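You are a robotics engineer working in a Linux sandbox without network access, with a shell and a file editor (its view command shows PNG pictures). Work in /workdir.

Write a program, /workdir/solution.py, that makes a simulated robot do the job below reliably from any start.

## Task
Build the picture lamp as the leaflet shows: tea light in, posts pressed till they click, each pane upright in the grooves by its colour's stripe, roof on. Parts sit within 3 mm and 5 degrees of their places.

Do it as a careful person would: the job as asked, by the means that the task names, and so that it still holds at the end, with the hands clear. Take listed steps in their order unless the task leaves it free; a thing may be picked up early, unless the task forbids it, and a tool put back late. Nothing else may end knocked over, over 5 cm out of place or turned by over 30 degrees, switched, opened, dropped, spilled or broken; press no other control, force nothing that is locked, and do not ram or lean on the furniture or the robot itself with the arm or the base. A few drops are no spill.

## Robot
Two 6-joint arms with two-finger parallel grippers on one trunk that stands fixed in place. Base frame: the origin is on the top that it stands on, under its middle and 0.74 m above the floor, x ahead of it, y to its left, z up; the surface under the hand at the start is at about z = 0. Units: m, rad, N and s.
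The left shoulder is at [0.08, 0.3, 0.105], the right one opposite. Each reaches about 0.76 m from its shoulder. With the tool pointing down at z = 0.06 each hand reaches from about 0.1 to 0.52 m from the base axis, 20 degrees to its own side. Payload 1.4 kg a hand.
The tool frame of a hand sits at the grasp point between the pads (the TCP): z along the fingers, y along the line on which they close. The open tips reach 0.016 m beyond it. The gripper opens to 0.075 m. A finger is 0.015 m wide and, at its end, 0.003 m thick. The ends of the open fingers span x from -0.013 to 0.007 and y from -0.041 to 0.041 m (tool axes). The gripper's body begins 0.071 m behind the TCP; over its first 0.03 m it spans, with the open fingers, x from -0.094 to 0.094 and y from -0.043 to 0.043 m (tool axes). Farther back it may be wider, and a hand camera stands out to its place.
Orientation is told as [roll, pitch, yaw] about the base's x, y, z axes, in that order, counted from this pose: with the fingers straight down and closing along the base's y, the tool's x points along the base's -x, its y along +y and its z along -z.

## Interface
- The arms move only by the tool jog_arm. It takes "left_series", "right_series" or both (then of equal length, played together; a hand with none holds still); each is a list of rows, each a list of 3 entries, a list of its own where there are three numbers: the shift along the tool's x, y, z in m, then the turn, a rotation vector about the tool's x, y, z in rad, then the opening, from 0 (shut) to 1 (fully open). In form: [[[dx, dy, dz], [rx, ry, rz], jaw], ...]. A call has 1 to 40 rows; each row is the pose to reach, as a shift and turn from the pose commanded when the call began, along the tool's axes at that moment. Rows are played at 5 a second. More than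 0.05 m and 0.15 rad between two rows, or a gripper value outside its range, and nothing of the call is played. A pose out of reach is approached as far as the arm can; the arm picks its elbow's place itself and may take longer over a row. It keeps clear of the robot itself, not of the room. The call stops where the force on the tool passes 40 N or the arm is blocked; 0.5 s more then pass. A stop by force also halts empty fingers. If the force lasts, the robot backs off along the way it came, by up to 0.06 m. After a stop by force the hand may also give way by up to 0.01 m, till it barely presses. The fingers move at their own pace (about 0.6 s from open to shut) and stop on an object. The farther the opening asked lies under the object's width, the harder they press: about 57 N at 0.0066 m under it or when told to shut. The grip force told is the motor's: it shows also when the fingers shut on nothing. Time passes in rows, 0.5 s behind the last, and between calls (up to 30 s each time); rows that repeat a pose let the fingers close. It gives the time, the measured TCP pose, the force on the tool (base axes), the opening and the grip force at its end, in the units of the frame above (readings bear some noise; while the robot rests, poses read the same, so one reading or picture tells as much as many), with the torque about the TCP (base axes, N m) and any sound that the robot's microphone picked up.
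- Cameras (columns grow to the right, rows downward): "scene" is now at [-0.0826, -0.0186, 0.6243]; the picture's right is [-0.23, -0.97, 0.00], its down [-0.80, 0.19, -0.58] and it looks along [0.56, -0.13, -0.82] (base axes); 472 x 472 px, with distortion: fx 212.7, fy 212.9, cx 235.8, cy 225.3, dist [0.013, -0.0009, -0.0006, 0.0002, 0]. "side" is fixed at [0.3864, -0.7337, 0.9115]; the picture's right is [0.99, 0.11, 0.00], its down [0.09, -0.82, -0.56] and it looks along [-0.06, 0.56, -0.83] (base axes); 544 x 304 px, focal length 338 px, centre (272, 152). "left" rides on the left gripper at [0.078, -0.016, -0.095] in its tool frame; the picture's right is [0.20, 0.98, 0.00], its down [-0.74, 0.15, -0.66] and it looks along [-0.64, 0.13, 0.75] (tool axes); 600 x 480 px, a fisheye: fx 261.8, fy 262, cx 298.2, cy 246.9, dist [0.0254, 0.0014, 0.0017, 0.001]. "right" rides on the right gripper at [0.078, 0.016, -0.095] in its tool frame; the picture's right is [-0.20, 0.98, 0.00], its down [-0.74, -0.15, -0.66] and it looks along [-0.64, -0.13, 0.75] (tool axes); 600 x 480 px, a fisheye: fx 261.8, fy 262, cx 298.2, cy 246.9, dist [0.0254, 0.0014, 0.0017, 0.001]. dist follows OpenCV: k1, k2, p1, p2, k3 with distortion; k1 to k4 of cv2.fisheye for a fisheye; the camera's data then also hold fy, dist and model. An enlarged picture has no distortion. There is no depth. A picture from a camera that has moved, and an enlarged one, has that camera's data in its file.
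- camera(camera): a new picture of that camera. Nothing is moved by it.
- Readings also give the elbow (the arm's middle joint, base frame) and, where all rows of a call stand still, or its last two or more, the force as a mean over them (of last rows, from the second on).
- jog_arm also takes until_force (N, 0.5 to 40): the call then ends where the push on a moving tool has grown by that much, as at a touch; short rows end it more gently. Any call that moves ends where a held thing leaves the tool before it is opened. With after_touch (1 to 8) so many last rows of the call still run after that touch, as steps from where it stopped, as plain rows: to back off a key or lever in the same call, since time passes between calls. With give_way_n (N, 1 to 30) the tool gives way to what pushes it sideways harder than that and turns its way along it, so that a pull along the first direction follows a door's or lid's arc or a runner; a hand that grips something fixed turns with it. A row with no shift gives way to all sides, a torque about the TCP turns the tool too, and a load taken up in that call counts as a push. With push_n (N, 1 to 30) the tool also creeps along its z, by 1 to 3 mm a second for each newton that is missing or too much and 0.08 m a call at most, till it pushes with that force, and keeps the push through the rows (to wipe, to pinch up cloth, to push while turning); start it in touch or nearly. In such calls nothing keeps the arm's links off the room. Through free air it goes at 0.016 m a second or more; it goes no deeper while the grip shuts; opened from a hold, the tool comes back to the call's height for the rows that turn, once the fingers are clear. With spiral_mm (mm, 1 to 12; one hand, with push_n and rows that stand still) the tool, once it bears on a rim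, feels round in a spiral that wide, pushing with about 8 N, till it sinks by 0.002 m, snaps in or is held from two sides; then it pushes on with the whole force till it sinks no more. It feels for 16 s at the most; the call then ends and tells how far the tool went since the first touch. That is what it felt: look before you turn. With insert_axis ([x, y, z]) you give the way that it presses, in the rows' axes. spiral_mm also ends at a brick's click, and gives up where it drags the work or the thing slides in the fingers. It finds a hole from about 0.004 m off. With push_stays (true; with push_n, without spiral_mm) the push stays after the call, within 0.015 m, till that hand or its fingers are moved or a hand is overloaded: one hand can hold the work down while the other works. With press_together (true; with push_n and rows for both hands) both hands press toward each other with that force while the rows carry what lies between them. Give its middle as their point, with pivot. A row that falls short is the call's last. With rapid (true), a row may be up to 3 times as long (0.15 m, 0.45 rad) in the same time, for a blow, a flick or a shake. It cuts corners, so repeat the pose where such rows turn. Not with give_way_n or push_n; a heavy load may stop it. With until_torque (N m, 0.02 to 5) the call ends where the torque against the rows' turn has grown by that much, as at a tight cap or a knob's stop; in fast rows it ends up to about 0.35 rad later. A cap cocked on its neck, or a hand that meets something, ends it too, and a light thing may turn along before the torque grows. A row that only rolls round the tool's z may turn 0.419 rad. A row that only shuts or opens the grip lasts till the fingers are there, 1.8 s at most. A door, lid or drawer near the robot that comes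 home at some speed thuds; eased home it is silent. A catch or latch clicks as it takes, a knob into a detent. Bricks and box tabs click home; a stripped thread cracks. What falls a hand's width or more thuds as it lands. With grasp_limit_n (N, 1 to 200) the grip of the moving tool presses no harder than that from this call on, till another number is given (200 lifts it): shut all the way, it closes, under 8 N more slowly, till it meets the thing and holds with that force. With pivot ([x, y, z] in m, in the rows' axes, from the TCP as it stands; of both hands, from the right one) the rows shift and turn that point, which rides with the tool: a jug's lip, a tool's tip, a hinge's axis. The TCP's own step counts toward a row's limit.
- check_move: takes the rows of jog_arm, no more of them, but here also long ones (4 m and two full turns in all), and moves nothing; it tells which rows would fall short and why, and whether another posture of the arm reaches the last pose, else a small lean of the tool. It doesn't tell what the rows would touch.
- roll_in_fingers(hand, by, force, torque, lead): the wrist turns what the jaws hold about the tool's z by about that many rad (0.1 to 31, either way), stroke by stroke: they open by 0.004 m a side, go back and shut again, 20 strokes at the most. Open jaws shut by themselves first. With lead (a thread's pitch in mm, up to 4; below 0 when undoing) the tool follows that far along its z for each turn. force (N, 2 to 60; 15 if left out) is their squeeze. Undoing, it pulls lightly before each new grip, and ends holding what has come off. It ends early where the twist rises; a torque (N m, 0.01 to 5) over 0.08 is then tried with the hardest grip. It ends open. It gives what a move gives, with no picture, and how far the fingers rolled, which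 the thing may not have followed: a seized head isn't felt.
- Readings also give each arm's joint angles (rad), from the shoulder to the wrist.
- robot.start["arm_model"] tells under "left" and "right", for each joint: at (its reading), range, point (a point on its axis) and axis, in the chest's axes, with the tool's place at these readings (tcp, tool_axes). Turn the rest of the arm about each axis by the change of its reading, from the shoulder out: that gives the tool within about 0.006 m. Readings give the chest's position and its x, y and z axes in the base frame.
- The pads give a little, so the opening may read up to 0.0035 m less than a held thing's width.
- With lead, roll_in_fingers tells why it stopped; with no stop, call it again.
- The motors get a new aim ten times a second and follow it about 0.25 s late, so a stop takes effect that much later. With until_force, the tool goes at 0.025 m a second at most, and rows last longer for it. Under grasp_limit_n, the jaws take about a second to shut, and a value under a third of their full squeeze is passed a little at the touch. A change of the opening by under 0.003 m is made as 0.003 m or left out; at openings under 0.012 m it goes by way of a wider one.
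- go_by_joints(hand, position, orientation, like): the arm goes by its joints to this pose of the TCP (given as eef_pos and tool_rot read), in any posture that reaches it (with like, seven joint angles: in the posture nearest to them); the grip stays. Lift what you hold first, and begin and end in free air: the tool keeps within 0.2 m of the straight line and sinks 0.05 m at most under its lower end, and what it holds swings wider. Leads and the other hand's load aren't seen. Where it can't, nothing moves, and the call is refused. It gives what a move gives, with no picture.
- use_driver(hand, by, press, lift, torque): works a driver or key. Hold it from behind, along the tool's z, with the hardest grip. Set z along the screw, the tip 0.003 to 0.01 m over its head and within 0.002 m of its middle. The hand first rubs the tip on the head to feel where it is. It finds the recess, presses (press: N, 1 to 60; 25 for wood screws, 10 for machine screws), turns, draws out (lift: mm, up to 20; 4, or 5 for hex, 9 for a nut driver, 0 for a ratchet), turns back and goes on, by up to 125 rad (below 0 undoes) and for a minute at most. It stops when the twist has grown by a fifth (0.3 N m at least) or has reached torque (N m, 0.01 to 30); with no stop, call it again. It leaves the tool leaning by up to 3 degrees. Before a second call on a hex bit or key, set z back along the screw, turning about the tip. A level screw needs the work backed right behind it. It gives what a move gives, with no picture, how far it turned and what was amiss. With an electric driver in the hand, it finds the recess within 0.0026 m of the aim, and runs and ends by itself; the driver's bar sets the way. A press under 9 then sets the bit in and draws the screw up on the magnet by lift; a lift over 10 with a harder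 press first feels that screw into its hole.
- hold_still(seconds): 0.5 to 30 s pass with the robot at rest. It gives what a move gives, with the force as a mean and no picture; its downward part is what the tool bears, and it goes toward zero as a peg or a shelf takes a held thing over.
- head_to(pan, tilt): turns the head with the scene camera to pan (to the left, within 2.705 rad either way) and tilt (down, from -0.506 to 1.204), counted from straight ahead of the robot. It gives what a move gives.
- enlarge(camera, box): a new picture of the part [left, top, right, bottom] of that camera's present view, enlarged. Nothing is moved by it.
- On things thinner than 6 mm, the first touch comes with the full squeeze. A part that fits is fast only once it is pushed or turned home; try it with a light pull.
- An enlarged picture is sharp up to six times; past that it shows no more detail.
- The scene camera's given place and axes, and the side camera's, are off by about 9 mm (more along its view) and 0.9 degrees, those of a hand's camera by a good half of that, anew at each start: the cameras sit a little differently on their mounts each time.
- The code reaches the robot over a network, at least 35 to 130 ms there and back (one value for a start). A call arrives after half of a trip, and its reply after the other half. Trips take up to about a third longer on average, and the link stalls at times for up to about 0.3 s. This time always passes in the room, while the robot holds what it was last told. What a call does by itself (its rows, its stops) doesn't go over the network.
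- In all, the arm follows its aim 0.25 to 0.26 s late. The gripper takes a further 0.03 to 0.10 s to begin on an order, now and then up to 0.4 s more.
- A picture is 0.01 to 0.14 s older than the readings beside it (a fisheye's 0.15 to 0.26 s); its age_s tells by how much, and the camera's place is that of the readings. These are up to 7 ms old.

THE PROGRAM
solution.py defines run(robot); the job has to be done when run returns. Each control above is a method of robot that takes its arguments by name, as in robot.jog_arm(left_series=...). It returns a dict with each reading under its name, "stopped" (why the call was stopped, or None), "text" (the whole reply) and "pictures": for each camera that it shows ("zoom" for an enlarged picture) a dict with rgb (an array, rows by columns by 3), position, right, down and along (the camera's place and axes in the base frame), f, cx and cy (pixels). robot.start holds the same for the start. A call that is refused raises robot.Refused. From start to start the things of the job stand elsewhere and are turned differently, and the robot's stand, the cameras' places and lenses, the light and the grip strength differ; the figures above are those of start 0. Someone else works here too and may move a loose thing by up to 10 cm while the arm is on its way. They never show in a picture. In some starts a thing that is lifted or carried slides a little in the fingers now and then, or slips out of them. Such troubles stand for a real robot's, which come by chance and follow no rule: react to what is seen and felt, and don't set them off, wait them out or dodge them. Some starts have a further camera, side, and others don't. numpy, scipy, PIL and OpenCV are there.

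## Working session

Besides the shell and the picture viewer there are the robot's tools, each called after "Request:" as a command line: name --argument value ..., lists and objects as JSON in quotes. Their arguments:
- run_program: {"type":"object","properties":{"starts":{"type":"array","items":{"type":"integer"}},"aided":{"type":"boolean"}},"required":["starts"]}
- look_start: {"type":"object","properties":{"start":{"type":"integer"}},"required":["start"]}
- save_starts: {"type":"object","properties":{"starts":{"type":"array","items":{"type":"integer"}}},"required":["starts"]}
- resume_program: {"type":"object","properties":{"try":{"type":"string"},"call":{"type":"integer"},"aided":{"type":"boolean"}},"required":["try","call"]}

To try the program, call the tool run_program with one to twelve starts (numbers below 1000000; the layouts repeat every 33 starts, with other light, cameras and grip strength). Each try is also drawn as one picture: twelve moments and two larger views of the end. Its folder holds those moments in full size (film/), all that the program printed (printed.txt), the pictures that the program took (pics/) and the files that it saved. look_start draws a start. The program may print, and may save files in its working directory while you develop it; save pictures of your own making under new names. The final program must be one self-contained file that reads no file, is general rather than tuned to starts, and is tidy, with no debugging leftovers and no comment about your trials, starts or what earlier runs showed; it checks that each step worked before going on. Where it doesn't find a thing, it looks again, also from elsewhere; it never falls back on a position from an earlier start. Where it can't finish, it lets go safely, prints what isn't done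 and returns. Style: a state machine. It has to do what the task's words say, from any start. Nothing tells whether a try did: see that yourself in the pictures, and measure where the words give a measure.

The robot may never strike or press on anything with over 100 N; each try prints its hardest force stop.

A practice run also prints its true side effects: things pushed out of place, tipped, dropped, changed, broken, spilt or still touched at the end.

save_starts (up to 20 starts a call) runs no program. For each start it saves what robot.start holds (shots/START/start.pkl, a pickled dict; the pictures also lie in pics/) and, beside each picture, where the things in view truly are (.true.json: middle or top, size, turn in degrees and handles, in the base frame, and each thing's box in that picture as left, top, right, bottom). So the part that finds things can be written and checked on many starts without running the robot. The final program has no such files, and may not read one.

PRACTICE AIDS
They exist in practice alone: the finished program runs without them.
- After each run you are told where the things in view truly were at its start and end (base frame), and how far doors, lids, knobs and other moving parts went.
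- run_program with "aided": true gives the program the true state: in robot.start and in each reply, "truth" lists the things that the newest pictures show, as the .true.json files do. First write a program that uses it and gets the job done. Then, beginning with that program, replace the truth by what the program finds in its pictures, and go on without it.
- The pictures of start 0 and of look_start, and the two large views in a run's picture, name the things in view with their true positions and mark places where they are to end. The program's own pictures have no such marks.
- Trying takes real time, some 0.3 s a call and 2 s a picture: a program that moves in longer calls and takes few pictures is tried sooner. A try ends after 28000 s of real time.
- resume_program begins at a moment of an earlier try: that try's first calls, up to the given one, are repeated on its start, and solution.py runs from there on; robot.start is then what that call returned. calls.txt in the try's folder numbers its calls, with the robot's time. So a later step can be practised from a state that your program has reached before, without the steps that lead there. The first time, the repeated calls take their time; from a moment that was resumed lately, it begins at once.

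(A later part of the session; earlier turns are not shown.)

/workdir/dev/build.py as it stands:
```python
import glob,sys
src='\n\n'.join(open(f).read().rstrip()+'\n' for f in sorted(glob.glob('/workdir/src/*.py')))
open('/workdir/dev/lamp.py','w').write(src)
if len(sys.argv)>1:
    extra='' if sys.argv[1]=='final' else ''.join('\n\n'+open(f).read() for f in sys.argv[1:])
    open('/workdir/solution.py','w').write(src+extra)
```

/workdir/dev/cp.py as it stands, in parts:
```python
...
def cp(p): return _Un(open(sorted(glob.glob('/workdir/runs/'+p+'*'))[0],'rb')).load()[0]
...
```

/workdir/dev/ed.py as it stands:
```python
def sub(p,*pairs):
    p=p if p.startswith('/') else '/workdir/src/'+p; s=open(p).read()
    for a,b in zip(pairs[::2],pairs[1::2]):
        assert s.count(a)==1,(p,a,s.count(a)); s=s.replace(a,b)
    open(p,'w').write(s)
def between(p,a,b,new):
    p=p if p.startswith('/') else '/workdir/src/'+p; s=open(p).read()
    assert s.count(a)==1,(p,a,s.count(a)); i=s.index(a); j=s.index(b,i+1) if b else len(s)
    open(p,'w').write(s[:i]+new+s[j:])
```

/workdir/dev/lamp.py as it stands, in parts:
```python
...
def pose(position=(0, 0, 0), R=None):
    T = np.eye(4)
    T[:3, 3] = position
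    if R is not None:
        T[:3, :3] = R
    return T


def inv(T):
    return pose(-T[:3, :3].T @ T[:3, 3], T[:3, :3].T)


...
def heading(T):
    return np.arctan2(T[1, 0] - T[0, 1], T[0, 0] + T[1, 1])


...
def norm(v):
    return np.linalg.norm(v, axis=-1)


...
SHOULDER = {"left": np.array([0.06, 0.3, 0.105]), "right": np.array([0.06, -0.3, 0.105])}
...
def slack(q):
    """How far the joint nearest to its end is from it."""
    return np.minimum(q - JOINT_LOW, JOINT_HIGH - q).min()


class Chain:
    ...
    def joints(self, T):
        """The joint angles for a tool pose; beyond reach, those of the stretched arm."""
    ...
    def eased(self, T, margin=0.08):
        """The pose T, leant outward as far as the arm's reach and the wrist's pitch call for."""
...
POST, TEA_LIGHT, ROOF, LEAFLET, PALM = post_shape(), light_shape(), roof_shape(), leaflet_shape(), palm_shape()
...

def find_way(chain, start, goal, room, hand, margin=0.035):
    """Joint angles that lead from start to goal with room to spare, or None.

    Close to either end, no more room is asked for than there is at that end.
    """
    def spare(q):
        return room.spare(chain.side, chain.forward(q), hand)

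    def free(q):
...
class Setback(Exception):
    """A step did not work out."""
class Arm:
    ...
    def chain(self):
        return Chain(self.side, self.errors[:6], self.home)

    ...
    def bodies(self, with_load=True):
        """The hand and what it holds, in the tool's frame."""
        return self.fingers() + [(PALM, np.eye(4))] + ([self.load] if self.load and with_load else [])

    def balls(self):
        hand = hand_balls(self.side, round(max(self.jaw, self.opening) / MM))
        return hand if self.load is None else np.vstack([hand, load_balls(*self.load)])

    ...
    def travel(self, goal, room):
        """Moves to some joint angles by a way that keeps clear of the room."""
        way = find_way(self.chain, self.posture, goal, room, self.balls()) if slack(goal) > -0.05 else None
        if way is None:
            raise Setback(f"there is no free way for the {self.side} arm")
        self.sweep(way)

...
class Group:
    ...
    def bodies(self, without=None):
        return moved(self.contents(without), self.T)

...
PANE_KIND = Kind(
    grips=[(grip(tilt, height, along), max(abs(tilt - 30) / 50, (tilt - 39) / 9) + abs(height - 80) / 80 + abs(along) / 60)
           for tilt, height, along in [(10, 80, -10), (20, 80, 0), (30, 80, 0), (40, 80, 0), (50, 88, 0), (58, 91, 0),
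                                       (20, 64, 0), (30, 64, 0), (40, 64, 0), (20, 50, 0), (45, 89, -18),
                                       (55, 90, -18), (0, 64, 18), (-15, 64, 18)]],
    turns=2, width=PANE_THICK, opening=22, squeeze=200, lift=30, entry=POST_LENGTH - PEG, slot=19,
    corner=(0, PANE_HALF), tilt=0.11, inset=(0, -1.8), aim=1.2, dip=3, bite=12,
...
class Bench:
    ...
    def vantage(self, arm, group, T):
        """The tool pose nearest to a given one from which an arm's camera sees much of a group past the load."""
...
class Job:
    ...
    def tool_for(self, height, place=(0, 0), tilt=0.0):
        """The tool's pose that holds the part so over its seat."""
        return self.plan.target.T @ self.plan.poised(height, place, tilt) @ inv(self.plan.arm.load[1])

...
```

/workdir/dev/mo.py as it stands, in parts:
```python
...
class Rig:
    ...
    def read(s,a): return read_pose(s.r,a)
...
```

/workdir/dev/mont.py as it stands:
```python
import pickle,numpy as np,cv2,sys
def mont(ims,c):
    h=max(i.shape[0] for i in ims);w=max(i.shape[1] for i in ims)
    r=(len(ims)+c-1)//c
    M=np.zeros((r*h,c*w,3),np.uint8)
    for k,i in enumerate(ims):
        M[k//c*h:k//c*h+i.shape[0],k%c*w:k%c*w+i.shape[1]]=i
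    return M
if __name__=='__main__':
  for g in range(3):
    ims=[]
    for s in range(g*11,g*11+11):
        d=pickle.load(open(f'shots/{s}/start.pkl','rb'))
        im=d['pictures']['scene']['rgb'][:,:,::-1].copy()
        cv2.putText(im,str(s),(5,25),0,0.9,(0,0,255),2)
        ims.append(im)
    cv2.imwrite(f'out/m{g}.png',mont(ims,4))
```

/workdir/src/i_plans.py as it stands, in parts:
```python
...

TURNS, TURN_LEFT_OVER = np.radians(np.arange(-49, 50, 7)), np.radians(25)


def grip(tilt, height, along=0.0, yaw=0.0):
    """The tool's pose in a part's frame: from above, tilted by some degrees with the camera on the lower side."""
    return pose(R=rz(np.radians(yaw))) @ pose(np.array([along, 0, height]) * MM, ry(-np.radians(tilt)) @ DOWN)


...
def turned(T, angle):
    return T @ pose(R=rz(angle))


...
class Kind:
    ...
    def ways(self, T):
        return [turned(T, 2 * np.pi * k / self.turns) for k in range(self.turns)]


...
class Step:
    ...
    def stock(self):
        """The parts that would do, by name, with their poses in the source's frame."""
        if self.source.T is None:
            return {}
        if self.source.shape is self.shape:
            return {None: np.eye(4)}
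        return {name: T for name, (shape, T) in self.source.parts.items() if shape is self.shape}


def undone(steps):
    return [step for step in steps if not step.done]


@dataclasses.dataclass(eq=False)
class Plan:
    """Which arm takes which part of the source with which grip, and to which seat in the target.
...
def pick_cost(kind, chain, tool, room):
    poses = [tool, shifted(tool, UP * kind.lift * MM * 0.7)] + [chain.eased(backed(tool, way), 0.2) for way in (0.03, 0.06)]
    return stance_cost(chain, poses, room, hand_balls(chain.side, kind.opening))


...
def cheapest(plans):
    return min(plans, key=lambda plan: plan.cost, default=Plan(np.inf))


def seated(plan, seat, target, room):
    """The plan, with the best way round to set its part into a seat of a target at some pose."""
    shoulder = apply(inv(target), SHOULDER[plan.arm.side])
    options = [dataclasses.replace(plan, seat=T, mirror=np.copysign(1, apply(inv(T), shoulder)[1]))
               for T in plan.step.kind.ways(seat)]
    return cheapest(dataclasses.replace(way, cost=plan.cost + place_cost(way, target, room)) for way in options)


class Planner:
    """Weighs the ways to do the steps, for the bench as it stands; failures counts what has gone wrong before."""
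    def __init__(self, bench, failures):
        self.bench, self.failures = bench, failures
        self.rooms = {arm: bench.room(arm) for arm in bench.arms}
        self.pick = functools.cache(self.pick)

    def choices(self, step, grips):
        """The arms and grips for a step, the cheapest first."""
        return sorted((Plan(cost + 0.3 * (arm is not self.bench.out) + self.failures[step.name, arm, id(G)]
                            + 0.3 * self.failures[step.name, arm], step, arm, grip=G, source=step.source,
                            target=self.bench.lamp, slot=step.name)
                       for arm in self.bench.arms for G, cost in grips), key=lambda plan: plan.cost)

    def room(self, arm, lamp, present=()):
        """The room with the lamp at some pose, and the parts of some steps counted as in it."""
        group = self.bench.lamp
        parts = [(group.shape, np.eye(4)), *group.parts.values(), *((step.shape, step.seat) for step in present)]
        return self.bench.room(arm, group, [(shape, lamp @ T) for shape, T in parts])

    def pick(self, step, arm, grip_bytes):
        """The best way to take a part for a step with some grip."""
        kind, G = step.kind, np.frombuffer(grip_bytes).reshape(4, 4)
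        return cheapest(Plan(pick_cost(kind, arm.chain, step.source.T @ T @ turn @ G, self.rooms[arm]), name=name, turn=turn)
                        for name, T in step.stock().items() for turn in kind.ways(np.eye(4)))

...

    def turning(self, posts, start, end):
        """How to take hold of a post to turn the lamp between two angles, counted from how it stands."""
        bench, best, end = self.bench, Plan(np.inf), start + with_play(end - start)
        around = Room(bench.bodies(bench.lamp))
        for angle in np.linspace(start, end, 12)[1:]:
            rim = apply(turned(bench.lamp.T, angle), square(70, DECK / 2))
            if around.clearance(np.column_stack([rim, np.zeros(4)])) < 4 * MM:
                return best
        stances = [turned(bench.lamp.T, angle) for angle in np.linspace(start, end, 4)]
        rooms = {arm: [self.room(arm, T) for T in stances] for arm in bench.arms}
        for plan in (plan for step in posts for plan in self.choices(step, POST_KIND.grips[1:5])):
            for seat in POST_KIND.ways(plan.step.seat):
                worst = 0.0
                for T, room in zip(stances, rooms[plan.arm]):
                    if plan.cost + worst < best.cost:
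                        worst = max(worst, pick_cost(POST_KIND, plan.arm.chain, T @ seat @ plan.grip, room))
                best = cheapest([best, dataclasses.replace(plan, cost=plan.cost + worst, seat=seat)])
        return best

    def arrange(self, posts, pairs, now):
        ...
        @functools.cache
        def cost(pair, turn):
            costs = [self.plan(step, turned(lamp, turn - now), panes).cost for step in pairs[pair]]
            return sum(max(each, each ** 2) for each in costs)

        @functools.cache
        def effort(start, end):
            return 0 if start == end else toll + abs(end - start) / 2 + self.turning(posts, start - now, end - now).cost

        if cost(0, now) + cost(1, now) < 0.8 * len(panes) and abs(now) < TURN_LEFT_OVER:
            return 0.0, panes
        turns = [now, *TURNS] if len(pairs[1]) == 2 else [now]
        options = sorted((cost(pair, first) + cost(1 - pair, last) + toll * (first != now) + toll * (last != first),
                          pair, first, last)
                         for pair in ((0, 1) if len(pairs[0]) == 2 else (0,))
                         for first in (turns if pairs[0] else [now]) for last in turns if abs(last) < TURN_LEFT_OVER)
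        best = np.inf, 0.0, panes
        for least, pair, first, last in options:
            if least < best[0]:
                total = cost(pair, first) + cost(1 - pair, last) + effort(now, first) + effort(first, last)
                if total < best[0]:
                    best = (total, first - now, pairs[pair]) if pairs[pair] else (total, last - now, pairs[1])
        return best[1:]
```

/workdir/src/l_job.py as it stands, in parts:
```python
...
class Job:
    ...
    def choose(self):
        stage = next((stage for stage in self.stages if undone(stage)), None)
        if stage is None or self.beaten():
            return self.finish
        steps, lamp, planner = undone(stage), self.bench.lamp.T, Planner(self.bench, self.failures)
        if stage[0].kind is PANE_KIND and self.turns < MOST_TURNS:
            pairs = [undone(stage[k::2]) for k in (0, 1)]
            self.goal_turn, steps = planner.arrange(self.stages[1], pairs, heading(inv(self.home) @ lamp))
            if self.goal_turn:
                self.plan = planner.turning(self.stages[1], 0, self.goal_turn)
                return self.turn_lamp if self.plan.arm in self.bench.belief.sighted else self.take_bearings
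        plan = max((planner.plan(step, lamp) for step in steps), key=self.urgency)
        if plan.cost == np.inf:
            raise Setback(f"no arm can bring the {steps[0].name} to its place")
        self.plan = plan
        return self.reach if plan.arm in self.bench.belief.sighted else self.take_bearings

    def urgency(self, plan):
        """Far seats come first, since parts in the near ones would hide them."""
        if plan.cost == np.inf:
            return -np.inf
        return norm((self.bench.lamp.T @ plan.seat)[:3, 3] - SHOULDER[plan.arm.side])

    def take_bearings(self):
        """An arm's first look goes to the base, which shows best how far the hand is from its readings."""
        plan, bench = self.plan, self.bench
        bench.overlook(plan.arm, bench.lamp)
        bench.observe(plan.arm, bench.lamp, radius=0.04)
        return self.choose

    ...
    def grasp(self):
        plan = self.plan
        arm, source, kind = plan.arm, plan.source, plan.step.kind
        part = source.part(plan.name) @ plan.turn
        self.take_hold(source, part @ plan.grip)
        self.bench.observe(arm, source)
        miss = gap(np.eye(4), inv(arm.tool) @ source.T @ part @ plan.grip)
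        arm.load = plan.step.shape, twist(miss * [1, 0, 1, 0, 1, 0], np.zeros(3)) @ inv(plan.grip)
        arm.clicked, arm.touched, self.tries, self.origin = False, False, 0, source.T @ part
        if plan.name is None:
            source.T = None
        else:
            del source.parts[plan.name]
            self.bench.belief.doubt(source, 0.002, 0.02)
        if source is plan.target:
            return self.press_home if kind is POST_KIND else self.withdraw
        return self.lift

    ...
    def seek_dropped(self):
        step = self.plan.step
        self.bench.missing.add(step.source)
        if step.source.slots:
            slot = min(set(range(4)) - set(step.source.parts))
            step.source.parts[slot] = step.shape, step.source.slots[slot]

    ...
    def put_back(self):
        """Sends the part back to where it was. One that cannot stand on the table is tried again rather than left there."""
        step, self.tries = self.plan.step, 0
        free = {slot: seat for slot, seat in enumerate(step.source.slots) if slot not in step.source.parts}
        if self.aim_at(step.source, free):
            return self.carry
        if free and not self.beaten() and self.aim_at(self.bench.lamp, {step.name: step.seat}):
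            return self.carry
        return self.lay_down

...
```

View /workdir/runs/035_start227/film.png

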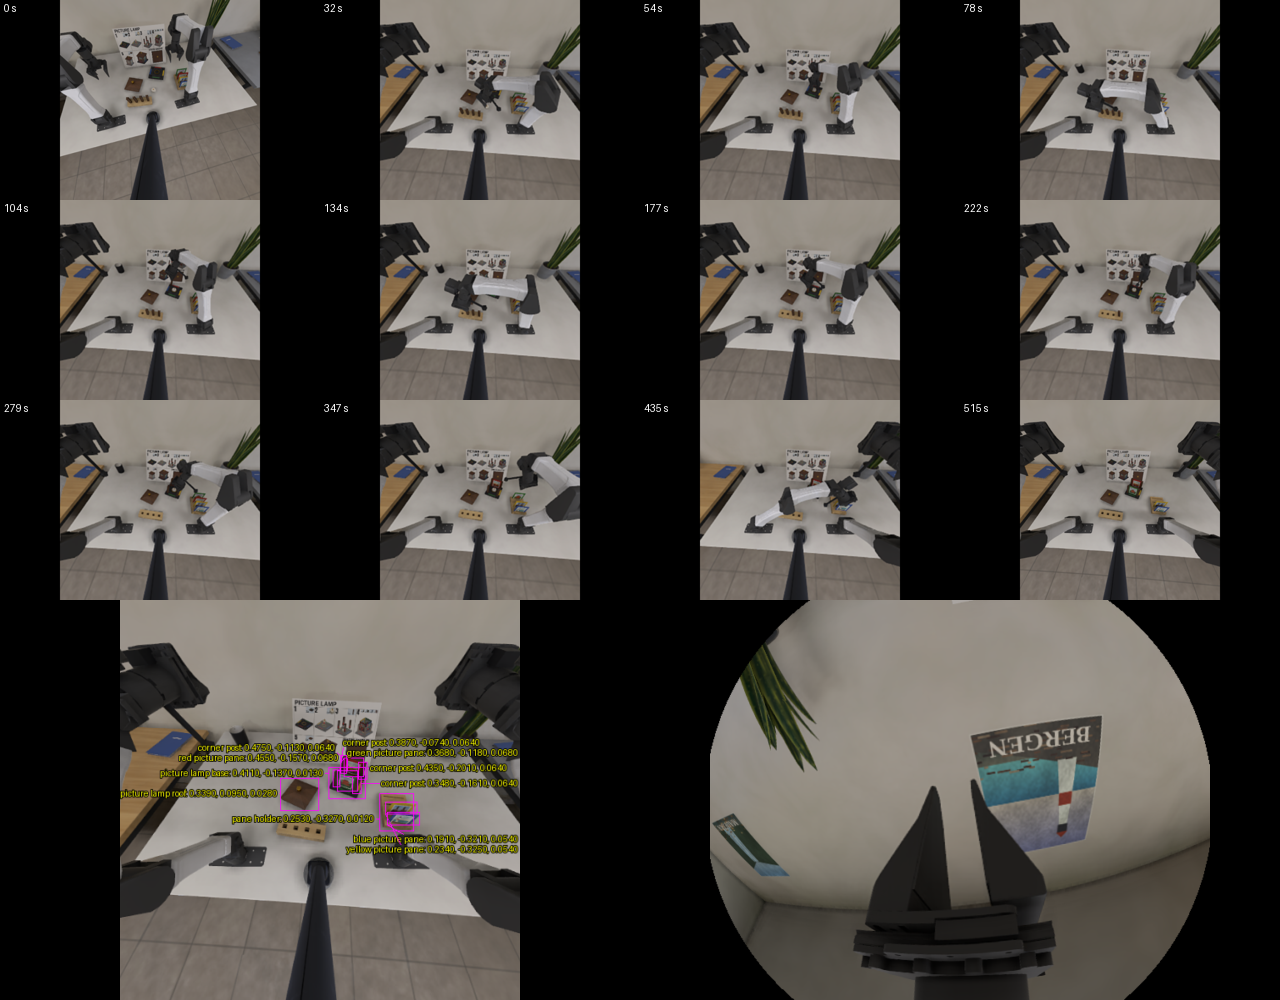

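```bash
cd /workdir && cat dev/ed.py; cat dev/plan_all.py; cat > /tmp/e.py <<'EOF'
exec(open('/workdir/dev/ed.py').read())
sub('i_plans.py','''        return {name: T for name, (shape, T) in self.source.parts.items() if shape is self.shape}
''','''        return {name: T for name, (shape, T) in self.source.parts.items() if shape is self.shape}

    def free_slots(self, after=()):
        """The slots of the source that are free once some other steps are done, with their poses."""
        taken = set(self.source.parts).difference(*(step.stock() for step in after if step is not self))
        return {slot: T for slot, T in enumerate(self.source.slots) if slot not in taken}
''')
sub('i_plans.py','''        self.pick = functools.cache(self.pick)

    def choices(self, step, grips):
        """The arms and grips for a step, the cheapest first."""
        return sorted((Plan(cost + 0.3 * (arm is not self.bench.out) + self.failures[step.name, arm, id(G)]
                            + 0.3 * self.failures[step.name, arm], step, arm, grip=G, source=step.source,
                            target=self.bench.lamp, slot=step.name)
''','''        self.pick, self.shift = functools.cache(self.pick), functools.cache(self.shift)

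    def choices(self, step, grips):
        """The arms and grips for a step, the cheapest first."""
        return sorted((Plan(cost + 0.3 * (arm is not self.bench.out) + self.failures[step.name, arm, id(G)]
                            + 0.3 * self.failures[step.name, arm], step, arm, grip=G, source=step.source,
                            target=self.bench.lamp, slot=step.name)
''')
s=open('/workdir/src/i_plans.py').read()
a=s.index('    def pick(self, step, arm, grip_bytes):'); b=s.index('    def turning(self')
s=s[:a]+'''    def pick(self, step, arm, grip_bytes, slot):
        """The best way to take a part for a step with some grip: from a given slot, or from wherever one is."""
        kind, source, G = step.kind, step.source, np.frombuffer(grip_bytes).reshape(4, 4)
        stock = step.stock() if slot is None else {slot: source.slots[slot]}
        return cheapest(Plan(pick_cost(kind, arm.chain, source.T @ T @ turn @ G, self.rooms[arm]), name=name, turn=turn)
                        for name, T in stock.items() for turn in kind.ways(np.eye(4)))

    def route(self, plans, seat, target, rooms, slot=None):
        """The best of some choices of arm and grip for bringing a part to a seat of a target at some pose."""
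        best = Plan(np.inf)
        for plan in plans:
            if plan.cost < best.cost:
                pick = self.pick(plan.step, plan.arm, plan.grip.tobytes(), slot)
                plan = dataclasses.replace(plan, cost=plan.cost + pick.cost, name=pick.name, turn=pick.turn)
                if plan.cost < best.cost:
                    best = cheapest([best, seated(plan, seat, target, rooms[plan.arm])])
        return best

    def shift(self, step, slot):
        """How to move a step's part to another slot of its holder."""
        holder = step.source
        rest = [(shape, holder.T @ T) for name, (shape, T) in holder.parts.items()
                if name != slot and (shape is POST or shape is not step.shape)]
        rooms = {arm: self.bench.room(arm, holder, [(holder.shape, holder.T), *rest]) for arm in self.bench.arms}
        plans = [dataclasses.replace(plan, target=holder, slot=slot) for plan in self.choices(step, step.kind.grips)]
        return self.route(plans, holder.slots[slot], holder.T, rooms)

    def plan(self, step, lamp, present=(), after=()):
        """The best plan for a step, with the lamp at some pose and after some other steps.

        Where no good grip serves at both ends, the plan is to move the part to a handier slot first.
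        """
        rooms = {arm: self.room(arm, lamp, present) for arm in self.bench.arms}
        plans = self.choices(step, step.kind.grips)
        best = self.route(plans, step.seat, lamp, rooms)
        for slot in step.free_slots(after):
            if best.cost > SHIFT_TOLL and (shift := self.shift(step, slot)).cost < np.inf:
                onward = self.route(plans, step.seat, lamp, rooms, slot)
                best = cheapest([best, dataclasses.replace(shift, cost=SHIFT_TOLL + shift.cost / 4 + onward.cost)])
        return best

'''+s[b:]
open('/workdir/src/i_plans.py','w').write(s)
sub('i_plans.py','''TURNS, TURN_LEFT_OVER = np.radians(np.arange(-49, 50, 7)), np.radians(25)
''','''TURNS, TURN_LEFT_OVER = np.radians(np.arange(-49, 50, 7)), np.radians(25)
SHIFT_TOLL = 0.6
''')
sub('i_plans.py','''        def cost(pair, turn):
            costs = [self.plan(step, turned(lamp, turn - now), panes).cost for step in pairs[pair]]
            return sum(max(each, each ** 2) for each in costs)
''','''        def cost(pair, turn, last=False):
            costs = [self.plan(step, turned(lamp, turn - now), panes, panes if last else pairs[pair]).cost
                     for step in pairs[pair]]
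            return sum(max(each, each ** 2) for each in costs)
''')
sub('i_plans.py','''        options = sorted((cost(pair, first) + cost(1 - pair, last) + toll * (first != now) + toll * (last != first),
                          pair, first, last)
''','''        options = sorted((cost(pair, first) + cost(1 - pair, last, True) + toll * ((first != now) + (last != first)),
                          pair, first, last)
''')
sub('i_plans.py','total = cost(pair, first) + cost(1 - pair, last) + effort','total = cost(pair, first) + cost(1 - pair, last, True) + effort')
sub('l_job.py','''        plan = max((planner.plan(step, lamp) for step in steps), key=self.urgency)
''','''        plan = planner.first(steps)
''')
s=open('/workdir/src/l_job.py').read()
a=s.index('    def urgency(self, plan):'); b=s.index('    def take_bearings')
s=s[:a]+s[b:]
s=s.replace("steps, lamp, planner = undone(stage), self.bench.lamp.T, Planner(self.bench, self.failures)","steps, planner = undone(stage), Planner(self.bench, self.failures)")
s=s.replace("heading(inv(self.home) @ lamp))","heading(inv(self.home) @ self.bench.lamp.T))")
s=s.replace("        if source is plan.target:\n","        if source is self.bench.lamp:\n")
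s=s.replace("free = {slot: seat for slot, seat in enumerate(step.source.slots) if slot not in step.source.parts}","free = step.free_slots()")
s=s.replace("""            slot = min(set(range(4)) - set(step.source.parts))
""","""            slot = min(step.free_slots())
""")
open('/workdir/src/l_job.py','w').write(s)
sub('i_plans.py','''    def turning(self''','''    def first(self, steps):
        """The plan for that one of some steps which should come first.

        A step waits if the others make it easier. Else far seats come first, as parts in the near ones would hide them.
        """
        lamp = self.bench.lamp.T
        plans = [plan for step in steps if (plan := self.plan(step, lamp)).cost < np.inf]
        return max(plans, default=None, key=lambda plan: (plan.cost <= self.plan(plan.step, lamp, after=steps).cost,
                                                          norm((lamp @ plan.step.seat)[:3, 3] - SHOULDER[plan.arm.side])))

    def turning(self''')
sub('l_job.py',"        if plan.cost == np.inf:\n            raise Setback(f\"no arm","        if plan is None:\n            raise Setback(f\"no arm")
EOF
python3 /tmp/e.py && python3 dev/build.py dev/hook.py; cat src/h_world.py | sed -n 1,60p
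```

```text
def sub(p,*pairs):
    p=p if p.startswith('/') else '/workdir/src/'+p; s=open(p).read()
    for a,b in zip(pairs[::2],pairs[1::2]):
        assert s.count(a)==1,(p,a,s.count(a)); s=s.replace(a,b)
    open(p,'w').write(s)
def between(p,a,b,new):
    p=p if p.startswith('/') else '/workdir/src/'+p; s=open(p).read()
    assert s.count(a)==1,(p,a,s.count(a)); i=s.index(a); j=s.index(b,i+1) if b else len(s)
    open(p,'w').write(s[:i]+new+s[j:])
import os,sys,pickle,time; sys.path.insert(0,'/workdir/dev')
exec(open('/workdir/dev/lamp.py').read()); exec(open('/workdir/dev/aid.py').read())
class R:
    start=pickle.load(open('/workdir/shots/0/start.pkl','rb'))
for st in map(int,sys.argv[1:]) if sys.argv[1:] else range(33):
    job=Job(R); _fill(job,st); b=job.bench; b.belief.sighted=set(b.arms)
    for a in b.arms: a.errors[3]=np.radians(float(os.environ.get('WP',0)))
    pass; out=[]; t=time.time()
    for _ in range(16):
        try: state=job.choose()
        except Setback as e: out.append('FAIL '+str(e)); break
        if state==job.finish: break
        if state==job.turn_lamp:
            p=job.plan; b.lamp.T=turned(b.lamp.T,job.goal_turn); b.out=p.arm
            out.append('TURN%+.0f(%s%.1f)'%(np.degrees(job.goal_turn),p.arm.side[0],p.cost)); continue
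        p=job.plan; b.out=p.arm; p.step.done=True; b.lamp.parts[p.step.name]=(p.step.shape,p.seat)
        if p.name is None: p.step.source.T=None
        else: del p.step.source.parts[p.name]
        out.append('%s:%s%.0f%s/%.1f'%(p.step.name[0].upper() if p.step.kind is not PANE_KIND else p.step.name[0],p.arm.side[0],np.degrees(lean_of(p.grip@pose(R=DOWN))),'z%.0f'%(p.grip[2,3]*1000) if p.step.kind is PANE_KIND and abs(p.grip[2,3]-.08)>.001 else '',p.cost))
    print('%2d'%st,*out,'%.0fs'%(time.time()-t),flush=True)
# ---------------------------------------------------------------- what is known

class Group:
    """A thing that stands on the table, with the parts that it holds, each as shape and pose in its frame.

    slots: the poses that its parts may have. clarity: how well a hand's camera is expected to make it out.
    """

    def __init__(self, name, shape, slots=(), shapes=()):
        self.name, self.shape, self.slots, self.T, self.clarity = name, shape, slots, None, 0.0
        self.parts = dict(enumerate(zip(shapes, slots)))

    def contents(self, without=None):
        """Its bodies in its own frame."""
        return [(self.shape, np.eye(4))] + [part for name, part in self.parts.items() if name != without]

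    def bodies(self, without=None):
        return moved(self.contents(without), self.T)

    def part(self, name):
        """The pose of one of its parts, or of itself."""
        return np.eye(4) if name is None else self.parts[name][1]

    def take_stock(self, picture, T, screens):
        """Reads from a picture that shows the group at a pose which part is in which slot, and the stripes' colours."""
        shapes = [shape for shape, _ in self.parts.values()]
        if PANES[PAINT] in shapes:
            shapes = [PANES[colour] for colour in PANE_COLOURS]
        if self.slots:
            self.parts = max(({slot: (shape, self.slots[slot]) for slot, shape in zip(order, shapes)}
                              for order in itertools.permutations(range(len(self.slots)), len(shapes))),
                             key=lambda parts: resemblance(picture, [(self.shape, T), *moved(parts.values(), T)], screens))
        if PAINT in self.shape.materials:
            self.shape = max(map(base_shape, itertools.permutations(PANE_COLOURS)),
                             key=lambda shape: resemblance(picture, [(shape, T)], screens))

    def split(self):
        """The bodies that are rigid with the group, and those that have play in it."""
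        firm = [shape is self.shape or (shape is POST and self.shape is not POST_HOLDER) for shape, _ in self.bodies()]
        return tuple([body for body, flag in zip(self.bodies(), firm) if flag == wanted] for wanted in (True, False))


class Belief:
    """A Kalman filter over the errors of both arms and the places of the groups."""

    OFFSETS = np.array([0.013, 0.012, 0.016, 0.055, 0.04, 0.05])
    SLOP = np.array([0.002] * 3 + [0.008] * 3)

    def __init__(self, arms, groups):
        self.index = {arm: slice(12 * k, 12 * k + 12) for k, arm in enumerate(arms)}
        self.index.update({group: slice(24 + 3 * k, 27 + 3 * k) for k, group in enumerate(groups)})
        self.P = np.diag(np.concatenate([self.OFFSETS, self.SLOP] * 2 + [[0, 0, 0]] * len(groups)) ** 2)
        self.last, self.sighted = {arm: arm.posture for arm in arms}, set()

    def doubt(self, group, shift, turn):
        """Notes that a group may have moved."""
        part = self.index[group]
        self.P[part, part] += np.diag([shift, shift, turn]) ** 2

    def renew(self, groups):
```

```bash
cd /workdir && cat > /tmp/e.py <<'EOF'
exec(open('/workdir/dev/ed.py').read())
between('i_plans.py','        rest = [(shape, holder.T @ T)','        plans = [dataclasses.replace(plan, target=holder','''        rooms = {arm: self.bench.room(arm, holder, holder.bodies(slot)) for arm in self.bench.arms}
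''')
sub('/workdir/dev/plan_all.py',"        p=job.plan; b.out=p.arm; p.step.done=True; b.lamp.parts[p.step.name]=(p.step.shape,p.seat)\n","        p=job.plan; b.out=p.arm; p.step.done=p.target is b.lamp; p.target.parts[p.slot]=(p.step.shape,p.seat)\n        if not p.step.done: out.append('SHIFT%d>%d'%(p.name,p.slot))\n","range(16)","range(20)")
EOF
python3 /tmp/e.py && python3 dev/build.py dev/hook.py; export OMP_NUM_THREADS=1; (python3 dev/plan_all.py $(seq 0 16) > /tmp/a.txt 2>&1 & python3 dev/plan_all.py $(seq 17 32) > /tmp/b.txt 2>&1; wait); cat /tmp/a.txt /tmp/b.txt
```

```text
 0 T:r10/0.3 P:r20/0.1 P:r20/0.1 P:r20/0.2 P:r20/0.2 TURN-35(r0.1) g:r40z64/0.8 r:r30/0.2 TURN+14(r0.2) y:r30/0.2 b:r30/0.1 R:r30/0.1 41s
 1 T:l10/0.3 P:l20/0.1 P:l20/0.1 P:l20/0.1 P:l20/0.2 b:r30/0.3 y:r30/0.0 SHIFT3>1 g:r30/1.1 r:l20z50/1.1 g:l30/0.2 R:l30/0.1 7s
 2 T:l20/1.7 P:l20/0.1 P:l20/0.1 P:l20/0.1 P:l20/0.1 r:l30/0.1 g:l30/0.1 TURN-21(l0.1) y:l30/0.2 b:l30/0.1 R:l30/0.1 26s
 3 T:l10/0.3 P:l30/0.2 P:l20/0.2 P:l20/0.2 P:l10/0.4 TURN-49(l0.2) r:r40/0.6 g:r40/0.3 TURN+70(l1.0) b:r40/0.6 y:r40/0.3 R:l30/0.4 35s
 4 T:r20/0.6 P:r37/0.5 P:r37/0.3 P:r30/0.1 P:r37/0.3 g:r40/0.3 r:r30/0.2 TURN+21(r0.1) b:l40/0.6 y:l40/0.3 R:l40/0.3 32s
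 5 T:l10/0.3 P:l20/0.2 P:l20/0.2 P:l20/0.2 P:l20/0.2 r:l30z64/0.8 b:l30/0.1 y:l30/0.1 g:l40z64/1.3 R:l30/0.1 4s
 6 T:r10/0.3 P:r20/0.1 P:r20/0.1 P:r30/0.1 P:r30/0.2 y:r30/0.1 b:r30/0.1 TURN-21(r0.1) g:r30z64/0.4 r:r30/0.2 R:r40/0.3 28s
 7 T:l10/0.3 P:l30/0.1 P:l30/0.1 P:l20/0.1 P:l20/0.1 y:l30/0.0 b:l30/0.0 r:r20/1.0 g:r30/0.1 R:l30/0.4 4s
 8 T:r10/0.3 P:r30/0.2 P:r20/0.2 P:r20/0.2 P:r37/0.4 r:r30z64/0.4 g:r30/0.2 TURN-21(r0.2) SHIFT1>2 y:r20z50/1.1 y:r30/0.2 SHIFT0>3 b:r15z64/1.2 b:r30/0.2 R:r50/0.7 33s
 9 T:r10/0.3 P:r20/0.1 P:r30/0.1 P:r30/0.2 P:l20/0.4 r:r30/0.5 g:r30/0.2 TURN-21(r0.1) y:r30z64/0.9 b:r30z64/0.5 R:r30/0.4 33s
10 T:l10/0.3 P:l20/0.1 P:l20/0.1 P:l20/0.2 P:l10/0.4 TURN-49(l0.2) b:l30/0.2 y:l30/0.1 TURN+42(l0.2) g:l30z64/0.5 r:l30/0.1 R:l30/0.1 35s
11 T:l10/0.3 P:l20/0.2 P:l20/0.2 P:l20/0.2 P:l20/0.2 y:r30/0.4 TURN-14(r0.2) r:r40/0.3 g:r30/0.0 b:l30z64/0.7 R:l30/0.1 22s
12 T:l10/0.3 P:l20/0.1 P:l20/0.1 P:l20/0.2 P:l20/0.2 TURN+49(l0.2) r:r30/0.4 g:r30/0.1 TURN-28(r0.2) y:r30/0.1 b:r30/0.1 R:l30/0.4 36s
13 T:l10/0.3 P:l20/0.2 P:l20/0.1 P:l20/0.2 P:l20/0.2 b:l30/0.0 r:r30/0.4 g:r30/0.1 y:l30/0.3 R:l30/0.1 2s
14 T:l10/0.3 P:l30/0.1 P:l30/0.1 P:l20/0.1 P:l20/0.1 b:r30/0.4 y:r30/0.0 SHIFT2>0 r:r30/1.2 r:l30/0.6 SHIFT3>0 g:r30/1.0 g:l30/0.6 R:l30/0.1 15s
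15 T:l10/0.3 P:l30/0.2 P:l20/0.1 P:l20/0.2 P:l20/0.1 g:r30z64/0.5 r:r30/0.0 b:l30/0.7 y:l20z50/0.7 R:l40/0.4 6s
16 T:r10/0.3 P:r20/0.1 P:r20/0.1 P:r20/0.1 P:r10/0.4 TURN+49(r0.2) y:r30/0.3 b:r30/0.1 TURN-42(r0.2) g:r30/0.1 r:r30/0.1 R:r30/0.1 54s
17 T:r10/0.3 P:r30/0.1 P:r20/0.1 P:r20/0.1 P:r37/0.3 TURN-42(r0.2) y:r30/0.2 b:r30/0.2 TURN+21(r0.2) r:r30/0.2 g:r20/0.4 R:r40/0.4 35s
18 T:r10/0.3 P:l30/0.5 P:l30/0.2 P:l20/0.2 P:r20/0.5 r:r30/0.1 g:r20/0.3 TURN+21(r0.2) b:r30/0.1 y:r30/0.1 R:r30/0.2 29s
19 T:r10/0.3 P:r20/0.2 P:r20/0.2 P:r20/0.2 P:r20/0.2 g:r30z64/0.7 y:r30/0.3 b:r30/0.2 r:r30/0.3 R:r40/0.4 2s
20 T:l10/0.3 P:l20/0.1 P:l20/0.1 P:l20/0.2 P:l20/0.2 y:l30/0.1 b:l30/0.0 TURN-21(l0.1) g:l30z64/0.4 r:l30/0.2 R:l30/0.1 23s
21 T:l10/0.3 P:l30/0.1 P:l30/0.1 P:l20/0.2 P:l20/0.2 r:l30/0.1 g:l30/0.1 SHIFT0>3 b:l30/1.0 b:r30/0.3 y:r30/0.0 R:l40/0.6 3s
22 T:r20/0.6 P:r44/0.5 P:r30/0.2 P:r30/0.3 P:l37/0.9 g:r40z64/0.9 r:r30/0.1 TURN-21(r0.2) b:r40z64/0.9 y:r30/0.1 R:l40/0.7 39s
23 T:l10/0.3 P:l20/0.2 P:l20/0.2 P:l20/0.2 P:l20/0.2 y:l30z64/0.4 g:l30/0.2 r:l30/0.1 b:l30z64/0.4 R:l30/0.2 2s
24 T:l10/0.3 P:l20/0.1 P:l20/0.1 P:l20/0.2 P:l20/0.1 y:l20z50/1.3 g:l30/0.1 r:l30/0.0 b:l20z50/1.0 R:l30/0.1 4s
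25 T:r10/0.3 P:r30/0.1 P:r30/0.1 P:r20/0.1 P:r37/0.3 TURN-42(r0.2) y:r40/0.4 b:r30/0.1 TURN+21(r0.2) r:r30/0.1 g:r30/0.1 R:r40/0.4 36s
26 T:r10/0.3 P:r37/0.4 P:l20/0.4 P:l20/0.1 P:l20/0.1 TURN-14(l0.1) y:l30z64/0.4 r:l40/0.3 g:l40/0.3 b:l40/0.3 R:l30/0.1 14s
27 T:r10/0.3 P:r20/0.1 P:r30/0.1 P:l20/0.5 P:l30/0.2 g:r30/0.5 r:r30/0.1 TURN+21(r0.1) y:r30z64/0.5 b:r30/0.3 R:r30/0.1 30s
28 T:l0/0.7 P:l20/0.1 P:l20/0.2 P:l20/0.2 P:l20/0.2 TURN-42(l0.1) r:l30/0.3 g:l30/0.2 TURN+21(l0.2) b:l30/0.1 y:l30/0.1 R:l30/0.1 36s
29 T:r10/0.3 P:r20/0.2 P:r20/0.1 P:r20/0.2 P:r20/0.2 r:r30/0.3 g:r30/0.2 SHIFT0>3 b:r0z64/1.4 b:r30/0.4 y:r20/0.5 R:r30/0.1 14s
30 T:r10/0.8 P:r20/0.1 P:r20/0.1 P:r20/0.2 P:r20/0.2 b:r40z64/1.2 r:r30/0.1 g:r30/0.1 y:r30z64/0.6 R:r30/0.2 4s
31 T:r10/0.3 P:r20/0.1 P:r20/0.1 P:r20/0.2 P:r20/0.2 r:r20/0.5 g:r30/0.2 TURN+21(r0.2) b:r30/0.2 y:r30/0.2 R:r30/0.1 28s
32 T:l10/0.3 P:l37/0.4 P:l30/0.2 P:l20/0.2 P:l20/0.2 b:l30z64/0.2 y:l30/0.0 g:l30z64/0.4 r:r30/0.3 R:l30/0.4 2s
```

```bash
cd /workdir && cat > /tmp/t3.py <<'EOF'
exec(open('/workdir/dev/cp.py').read())
import time
job=cp('035_start227/cp/0417_carry')
b=job.bench; arm=job.plan.arm
room=b.room(arm); plan=job.plan
over = plan.entry + 40, plan.step.kind.inset, plan.step.kind.tilt
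T=b.vantage(plan.arm, plan.target, job.tool_for(*over))
q=arm.chain.joints(arm.chain.eased(T))
for m in (0.035,0.02,0.015,0.01,0.006):
    t=time.time(); w=find_way(arm.chain,arm.posture,q,room,arm.balls(),m); print(m, None if w is None else len(w), time.time()-t)
EOF
python3 /tmp/t3.py
```

```text
0.035 None 2.7230355739593506
0.02 None 2.9825046062469482
0.015 9 2.6246345043182373
0.01 5 0.2898538112640381
0.006 7 0.2177877426147461
```

```bash
cd /workdir && cat > /tmp/e.py <<'EOF'
exec(open('/workdir/dev/ed.py').read())
sub('g_arm.py','''        way = find_way(self.chain, self.posture, goal, room, self.balls()) if slack(goal) > -0.05 else None
''','''        ways = (find_way(self.chain, self.posture, goal, room, self.balls(), margin) for margin in (0.035, 0.018, 0.01))
        way = next(filter(None, ways), None) if slack(goal) > -0.05 else None
''')
sub('f_room.py','hand, margin=0.035):','hand, margin):')
sub('i_plans.py','SHIFT_TOLL = 0.6','SHIFT_TOLL = 0.75')
between('i_plans.py','    grips=[(grip(tilt, height, along), max(abs(tilt - 30)','    turns=2,','''    grips=[(grip(tilt, height, along),
            max(abs(tilt - 30) / 50, (tilt - 39) / 6) + abs(height - 80) / 80 + abs(along) / 60)
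           for tilt, height, along in [(10, 80, -10), (20, 80, 0), (30, 80, 0), (40, 80, 0), (50, 88, 0), (58, 91, 0),
                                       (20, 64, 0), (30, 64, 0), (40, 64, 0), (20, 50, 0), (0, 64, 18), (-15, 64, 18)]],
''')
EOF
python3 /tmp/e.py && python3 dev/build.py dev/hook.py; grep -n "find_way" dev/*.py | grep -v lamp.py; export OMP_NUM_THREADS=1; (WP=5 python3 dev/plan_all.py 0 1 2 3 8 14 21 29 22 5 24 30 > /tmp/a.txt 2>&1 & WP=-5 python3 dev/plan_all.py 0 1 2 3 8 14 21 29 22 5 24 30 > /tmp/b.txt 2>&1; wait); cat /tmp/a.txt /tmp/b.txt
```

```text
 0 T:r10/0.3 P:r20/0.1 P:r20/0.1 P:r20/0.2 P:r20/0.2 y:r30/0.1 b:r30/0.1 TURN-21(r0.1) g:r30z64/0.6 r:r30/0.3 R:r30/0.1 23s
 1 T:r10/0.3 P:l20/0.4 P:l20/0.1 P:l20/0.1 P:l20/0.2 b:r30/0.3 y:r30/0.0 SHIFT3>1 g:r30/1.2 r:l20/0.7 g:l30/0.1 R:l30/0.1 9s
 2 T:l20/1.6 P:l20/0.1 P:l20/0.1 P:l20/0.2 P:l20/0.1 y:l20z50/1.3 r:l30/0.1 g:l30/0.1 b:l30z64/0.6 R:l30/0.1 4s
 3 T:l10/0.3 P:l30/0.2 P:l20/0.2 P:l20/0.2 P:l10/0.4 TURN-49(l0.2) r:r40/0.8 g:r40/0.3 TURN+70(l0.6) b:r40z64/0.8 y:r40/0.3 R:l30/0.4 26s
 8 T:r10/0.3 P:r30/0.2 P:r20/0.2 P:r20/0.2 P:r37/0.4 r:r30z64/0.5 g:r30/0.2 TURN-21(r0.2) y:r20z50/1.1 SHIFT0>3 b:r15z64/1.5 b:r30/0.2 R:r50/0.8 22s
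14 T:l10/0.3 P:l30/0.1 P:l20/0.1 P:l20/0.1 P:l20/0.1 b:r30/0.4 y:r30/0.1 TURN-21(r0.1) r:l30z64/1.0 g:r30/0.4 R:l30/0.4 10s
21 T:l10/0.3 P:l30/0.1 P:l20/0.1 P:l20/0.2 P:l20/0.2 r:l30/0.1 g:l30/0.1 SHIFT0>3 b:l30/1.1 b:r30/0.3 y:r30/0.0 R:l30/0.4 3s
29 T:r10/0.3 P:r20/0.2 P:r20/0.1 P:r20/0.2 P:r20/0.2 r:r30/0.3 g:r30/0.2 SHIFT0>3 b:r0z64/1.4 b:r30/0.3 y:r20/0.4 R:r30/0.1 11s
22 T:l20/0.6 P:l30/0.4 P:l30/0.4 P:r37/0.6 P:r44/0.6 g:r40z64/0.7 r:r30/0.1 TURN-21(r0.2) b:r40z64/0.6 y:r30/0.1 R:l40/0.7 34s
 5 T:l10/0.3 P:l20/0.2 P:l20/0.2 P:l20/0.2 P:l20/0.2 b:l30/0.1 y:l30/0.1 TURN-14(l0.1) r:l30/0.2 g:l40/0.5 R:l30/0.2 20s
24 T:l10/0.3 P:l20/0.1 P:l20/0.1 P:l20/0.2 P:l20/0.1 y:l30z64/0.6 g:l30/0.1 r:l30/0.0 b:l30z64/0.6 R:l30/0.1 2s
30 T:r10/0.8 P:r20/0.1 P:r20/0.1 P:r20/0.2 P:r20/0.2 b:r30z64/1.0 r:r30/0.1 g:r30/0.1 y:r30z64/0.5 R:r30/0.2 3s
 0 T:r10/0.3 P:r20/0.1 P:r20/0.1 P:r20/0.2 P:r20/0.2 TURN+35(r0.1) g:r40z64/1.3 r:r30z64/0.4 TURN-14(r0.2) b:r30/0.1 y:r30/0.1 R:r30/0.1 42s
 1 T:l10/0.3 P:l20/0.1 P:l20/0.1 P:l20/0.1 P:l20/0.2 b:r30/0.3 y:r30/0.0 SHIFT2>1 r:r30/1.5 r:l30z64/0.8 SHIFT3>1 g:r30/1.3 g:l30z64/0.8 R:l30/0.1 16s
 2 T:l20/1.7 P:l20/0.1 P:l20/0.1 P:l20/0.1 P:l20/0.1 r:l30/0.1 g:l30/0.1 TURN-21(l0.1) y:l30z64/0.4 b:l30/0.1 R:l30/0.1 24s
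 3 T:l10/0.3 P:l37/0.4 P:l20/0.2 P:l20/0.2 P:l10/0.9 TURN-49(l0.2) r:r40/0.6 g:r40/0.3 TURN+56(r0.9) b:r40z64/0.6 y:r40/0.3 R:l30/0.5 35s
 8 T:r10/0.3 P:r30/0.2 P:r30/0.2 P:r30/0.2 P:r30/0.3 r:r30z64/0.5 g:r30/0.2 TURN-21(r0.2) SHIFT1>2 y:r20z64/1.4 y:r30z64/0.4 SHIFT0>3 b:r0z64/1.5 b:r30/0.2 R:r50/0.7 30s
14 T:l10/0.3 P:l30/0.1 P:l30/0.1 P:l20/0.1 P:l20/0.1 TURN-49(l0.2) r:r30z64/0.6 g:r30/0.0 TURN+28(r0.2) b:r30/0.1 y:r30/0.0 R:l30/0.5 24s
21 T:l10/0.3 P:l30/0.1 P:l30/0.1 P:l20/0.2 P:l20/0.2 r:l30/0.1 SHIFT0>2 b:l30/1.1 b:r30/0.3 g:l30/0.4 y:r30/0.3 R:l40/0.6 3s
29 T:r10/0.3 P:r30/0.2 P:r20/0.2 P:r20/0.2 P:r20/0.2 r:r30z64/0.5 g:r30/0.3 SHIFT0>3 b:r0z64/1.5 b:r30z64/0.5 y:r20z64/0.6 R:r30/0.2 13s
22 T:r20/0.6 P:r44/0.5 P:r30/0.2 P:r30/0.2 P:r44/0.9 TURN-28(r0.2) b:r40z64/0.6 y:r30/0.1 TURN+28(r0.4) g:r40/0.4 r:r30/0.1 R:l40/0.7 60s
 5 T:l10/0.3 P:l20/0.2 P:l20/0.2 P:l20/0.2 P:l20/0.2 r:l40z64/0.9 b:l30/0.1 y:l30/0.1 g:l40z64/1.1 R:l30/0.1 4s
24 T:l10/0.3 P:l20/0.1 P:l20/0.1 P:l20/0.2 P:l20/0.1 g:l30/0.1 r:l30/0.0 TURN+21(l0.2) y:l30/0.2 b:l30/0.1 R:l30/0.2 21s
30 T:r10/0.9 P:r20/0.1 P:r20/0.1 P:r20/0.2 P:r20/0.2 b:r40z64/1.3 r:r30/0.1 g:r30/0.1 y:r40z64/0.7 R:r30/0.2 4s
```

```bash
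cd /workdir && cat dev/resume.txt; grep -n "resume" dev/hook.py; echo /workdir/runs/035_start206/cp/0398_choose.pkl > dev/resume.txt
```

```text
/workdir/runs/033_start194/cp/0343_put_back.pkl
109:            job,name,_S['call']=_Un(open(open('/workdir/dev/resume.txt').read().strip(),'rb')).load()
```

Request:
resume_program --try "035_start206" --call 398

```text
start 206: the program ran to its end; ended at 600 s after 223 calls; force stops 0; side effects: none; picture: runs/036_start206/film.png
truly, at the start (base frame, m): picture lamp base middle [0.462, -0.121, 0.013], turned 166.0 degrees; electric tea light middle [0.208, -0.071, 0.018], turned 149.0 degrees; red picture pane middle [0.232, -0.323, 0.054], turned -84.0 degrees; blue picture pane middle [0.151, -0.331, 0.054], turned -84.0 degrees; green picture pane middle [0.276, -0.319, 0.054], turned -84.0 degrees; yellow picture pane middle [0.193, -0.327, 0.054], turned -84.0 degrees; picture lamp roof middle [0.499, 0.156, 0.028], turned 6.0 degrees; corner post middle [0.219, 0.225, 0.06], turned -92.0 degrees; corner post middle [0.217, 0.18, 0.06], turned -92.0 degrees; corner post middle [0.215, 0.135, 0.06], turned -92.0 degrees; corner post middle [0.214, 0.09, 0.06], turned -92.0 degrees; pane holder middle [0.212, -0.325, 0.012], turned -84.0 degrees; post holder middle [0.216, 0.157, 0.015], turned -92.0 degrees; picture lamp leaflet middle [0.688, -0.107, 0.133], turned -95.0 degrees; snake plant middle [0.629, -0.655, 0.25], turned -75.0 degrees; mug middle [0.76, 0.558, 0.048], turned 45.0 degrees
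truly, at the end (base frame, m): picture lamp base middle [0.461, -0.12, 0.013], turned 144.0 degrees; electric tea light middle [0.461, -0.12, 0.037], turned 87.0 degrees; red picture pane middle [0.489, -0.082, 0.068], turned -36.0 degrees; blue picture pane middle [0.422, -0.092, 0.068], turned 53.0 degrees; green picture pane middle [0.432, -0.159, 0.068], turned -36.0 degrees; yellow picture pane middle [0.5, -0.149, 0.068], turned 54.0 degrees; picture lamp roof middle [0.461, -0.121, 0.138], turned -36.0 degrees; corner post middle [0.393, -0.131, 0.064], turned 144.0 degrees; corner post middle [0.528, -0.11, 0.064], turned 146.0 degrees; corner post middle [0.471, -0.188, 0.064], turned 144.0 degrees; corner post middle [0.451, -0.053, 0.064], turned -124.0 degrees
The lamp is built.
```

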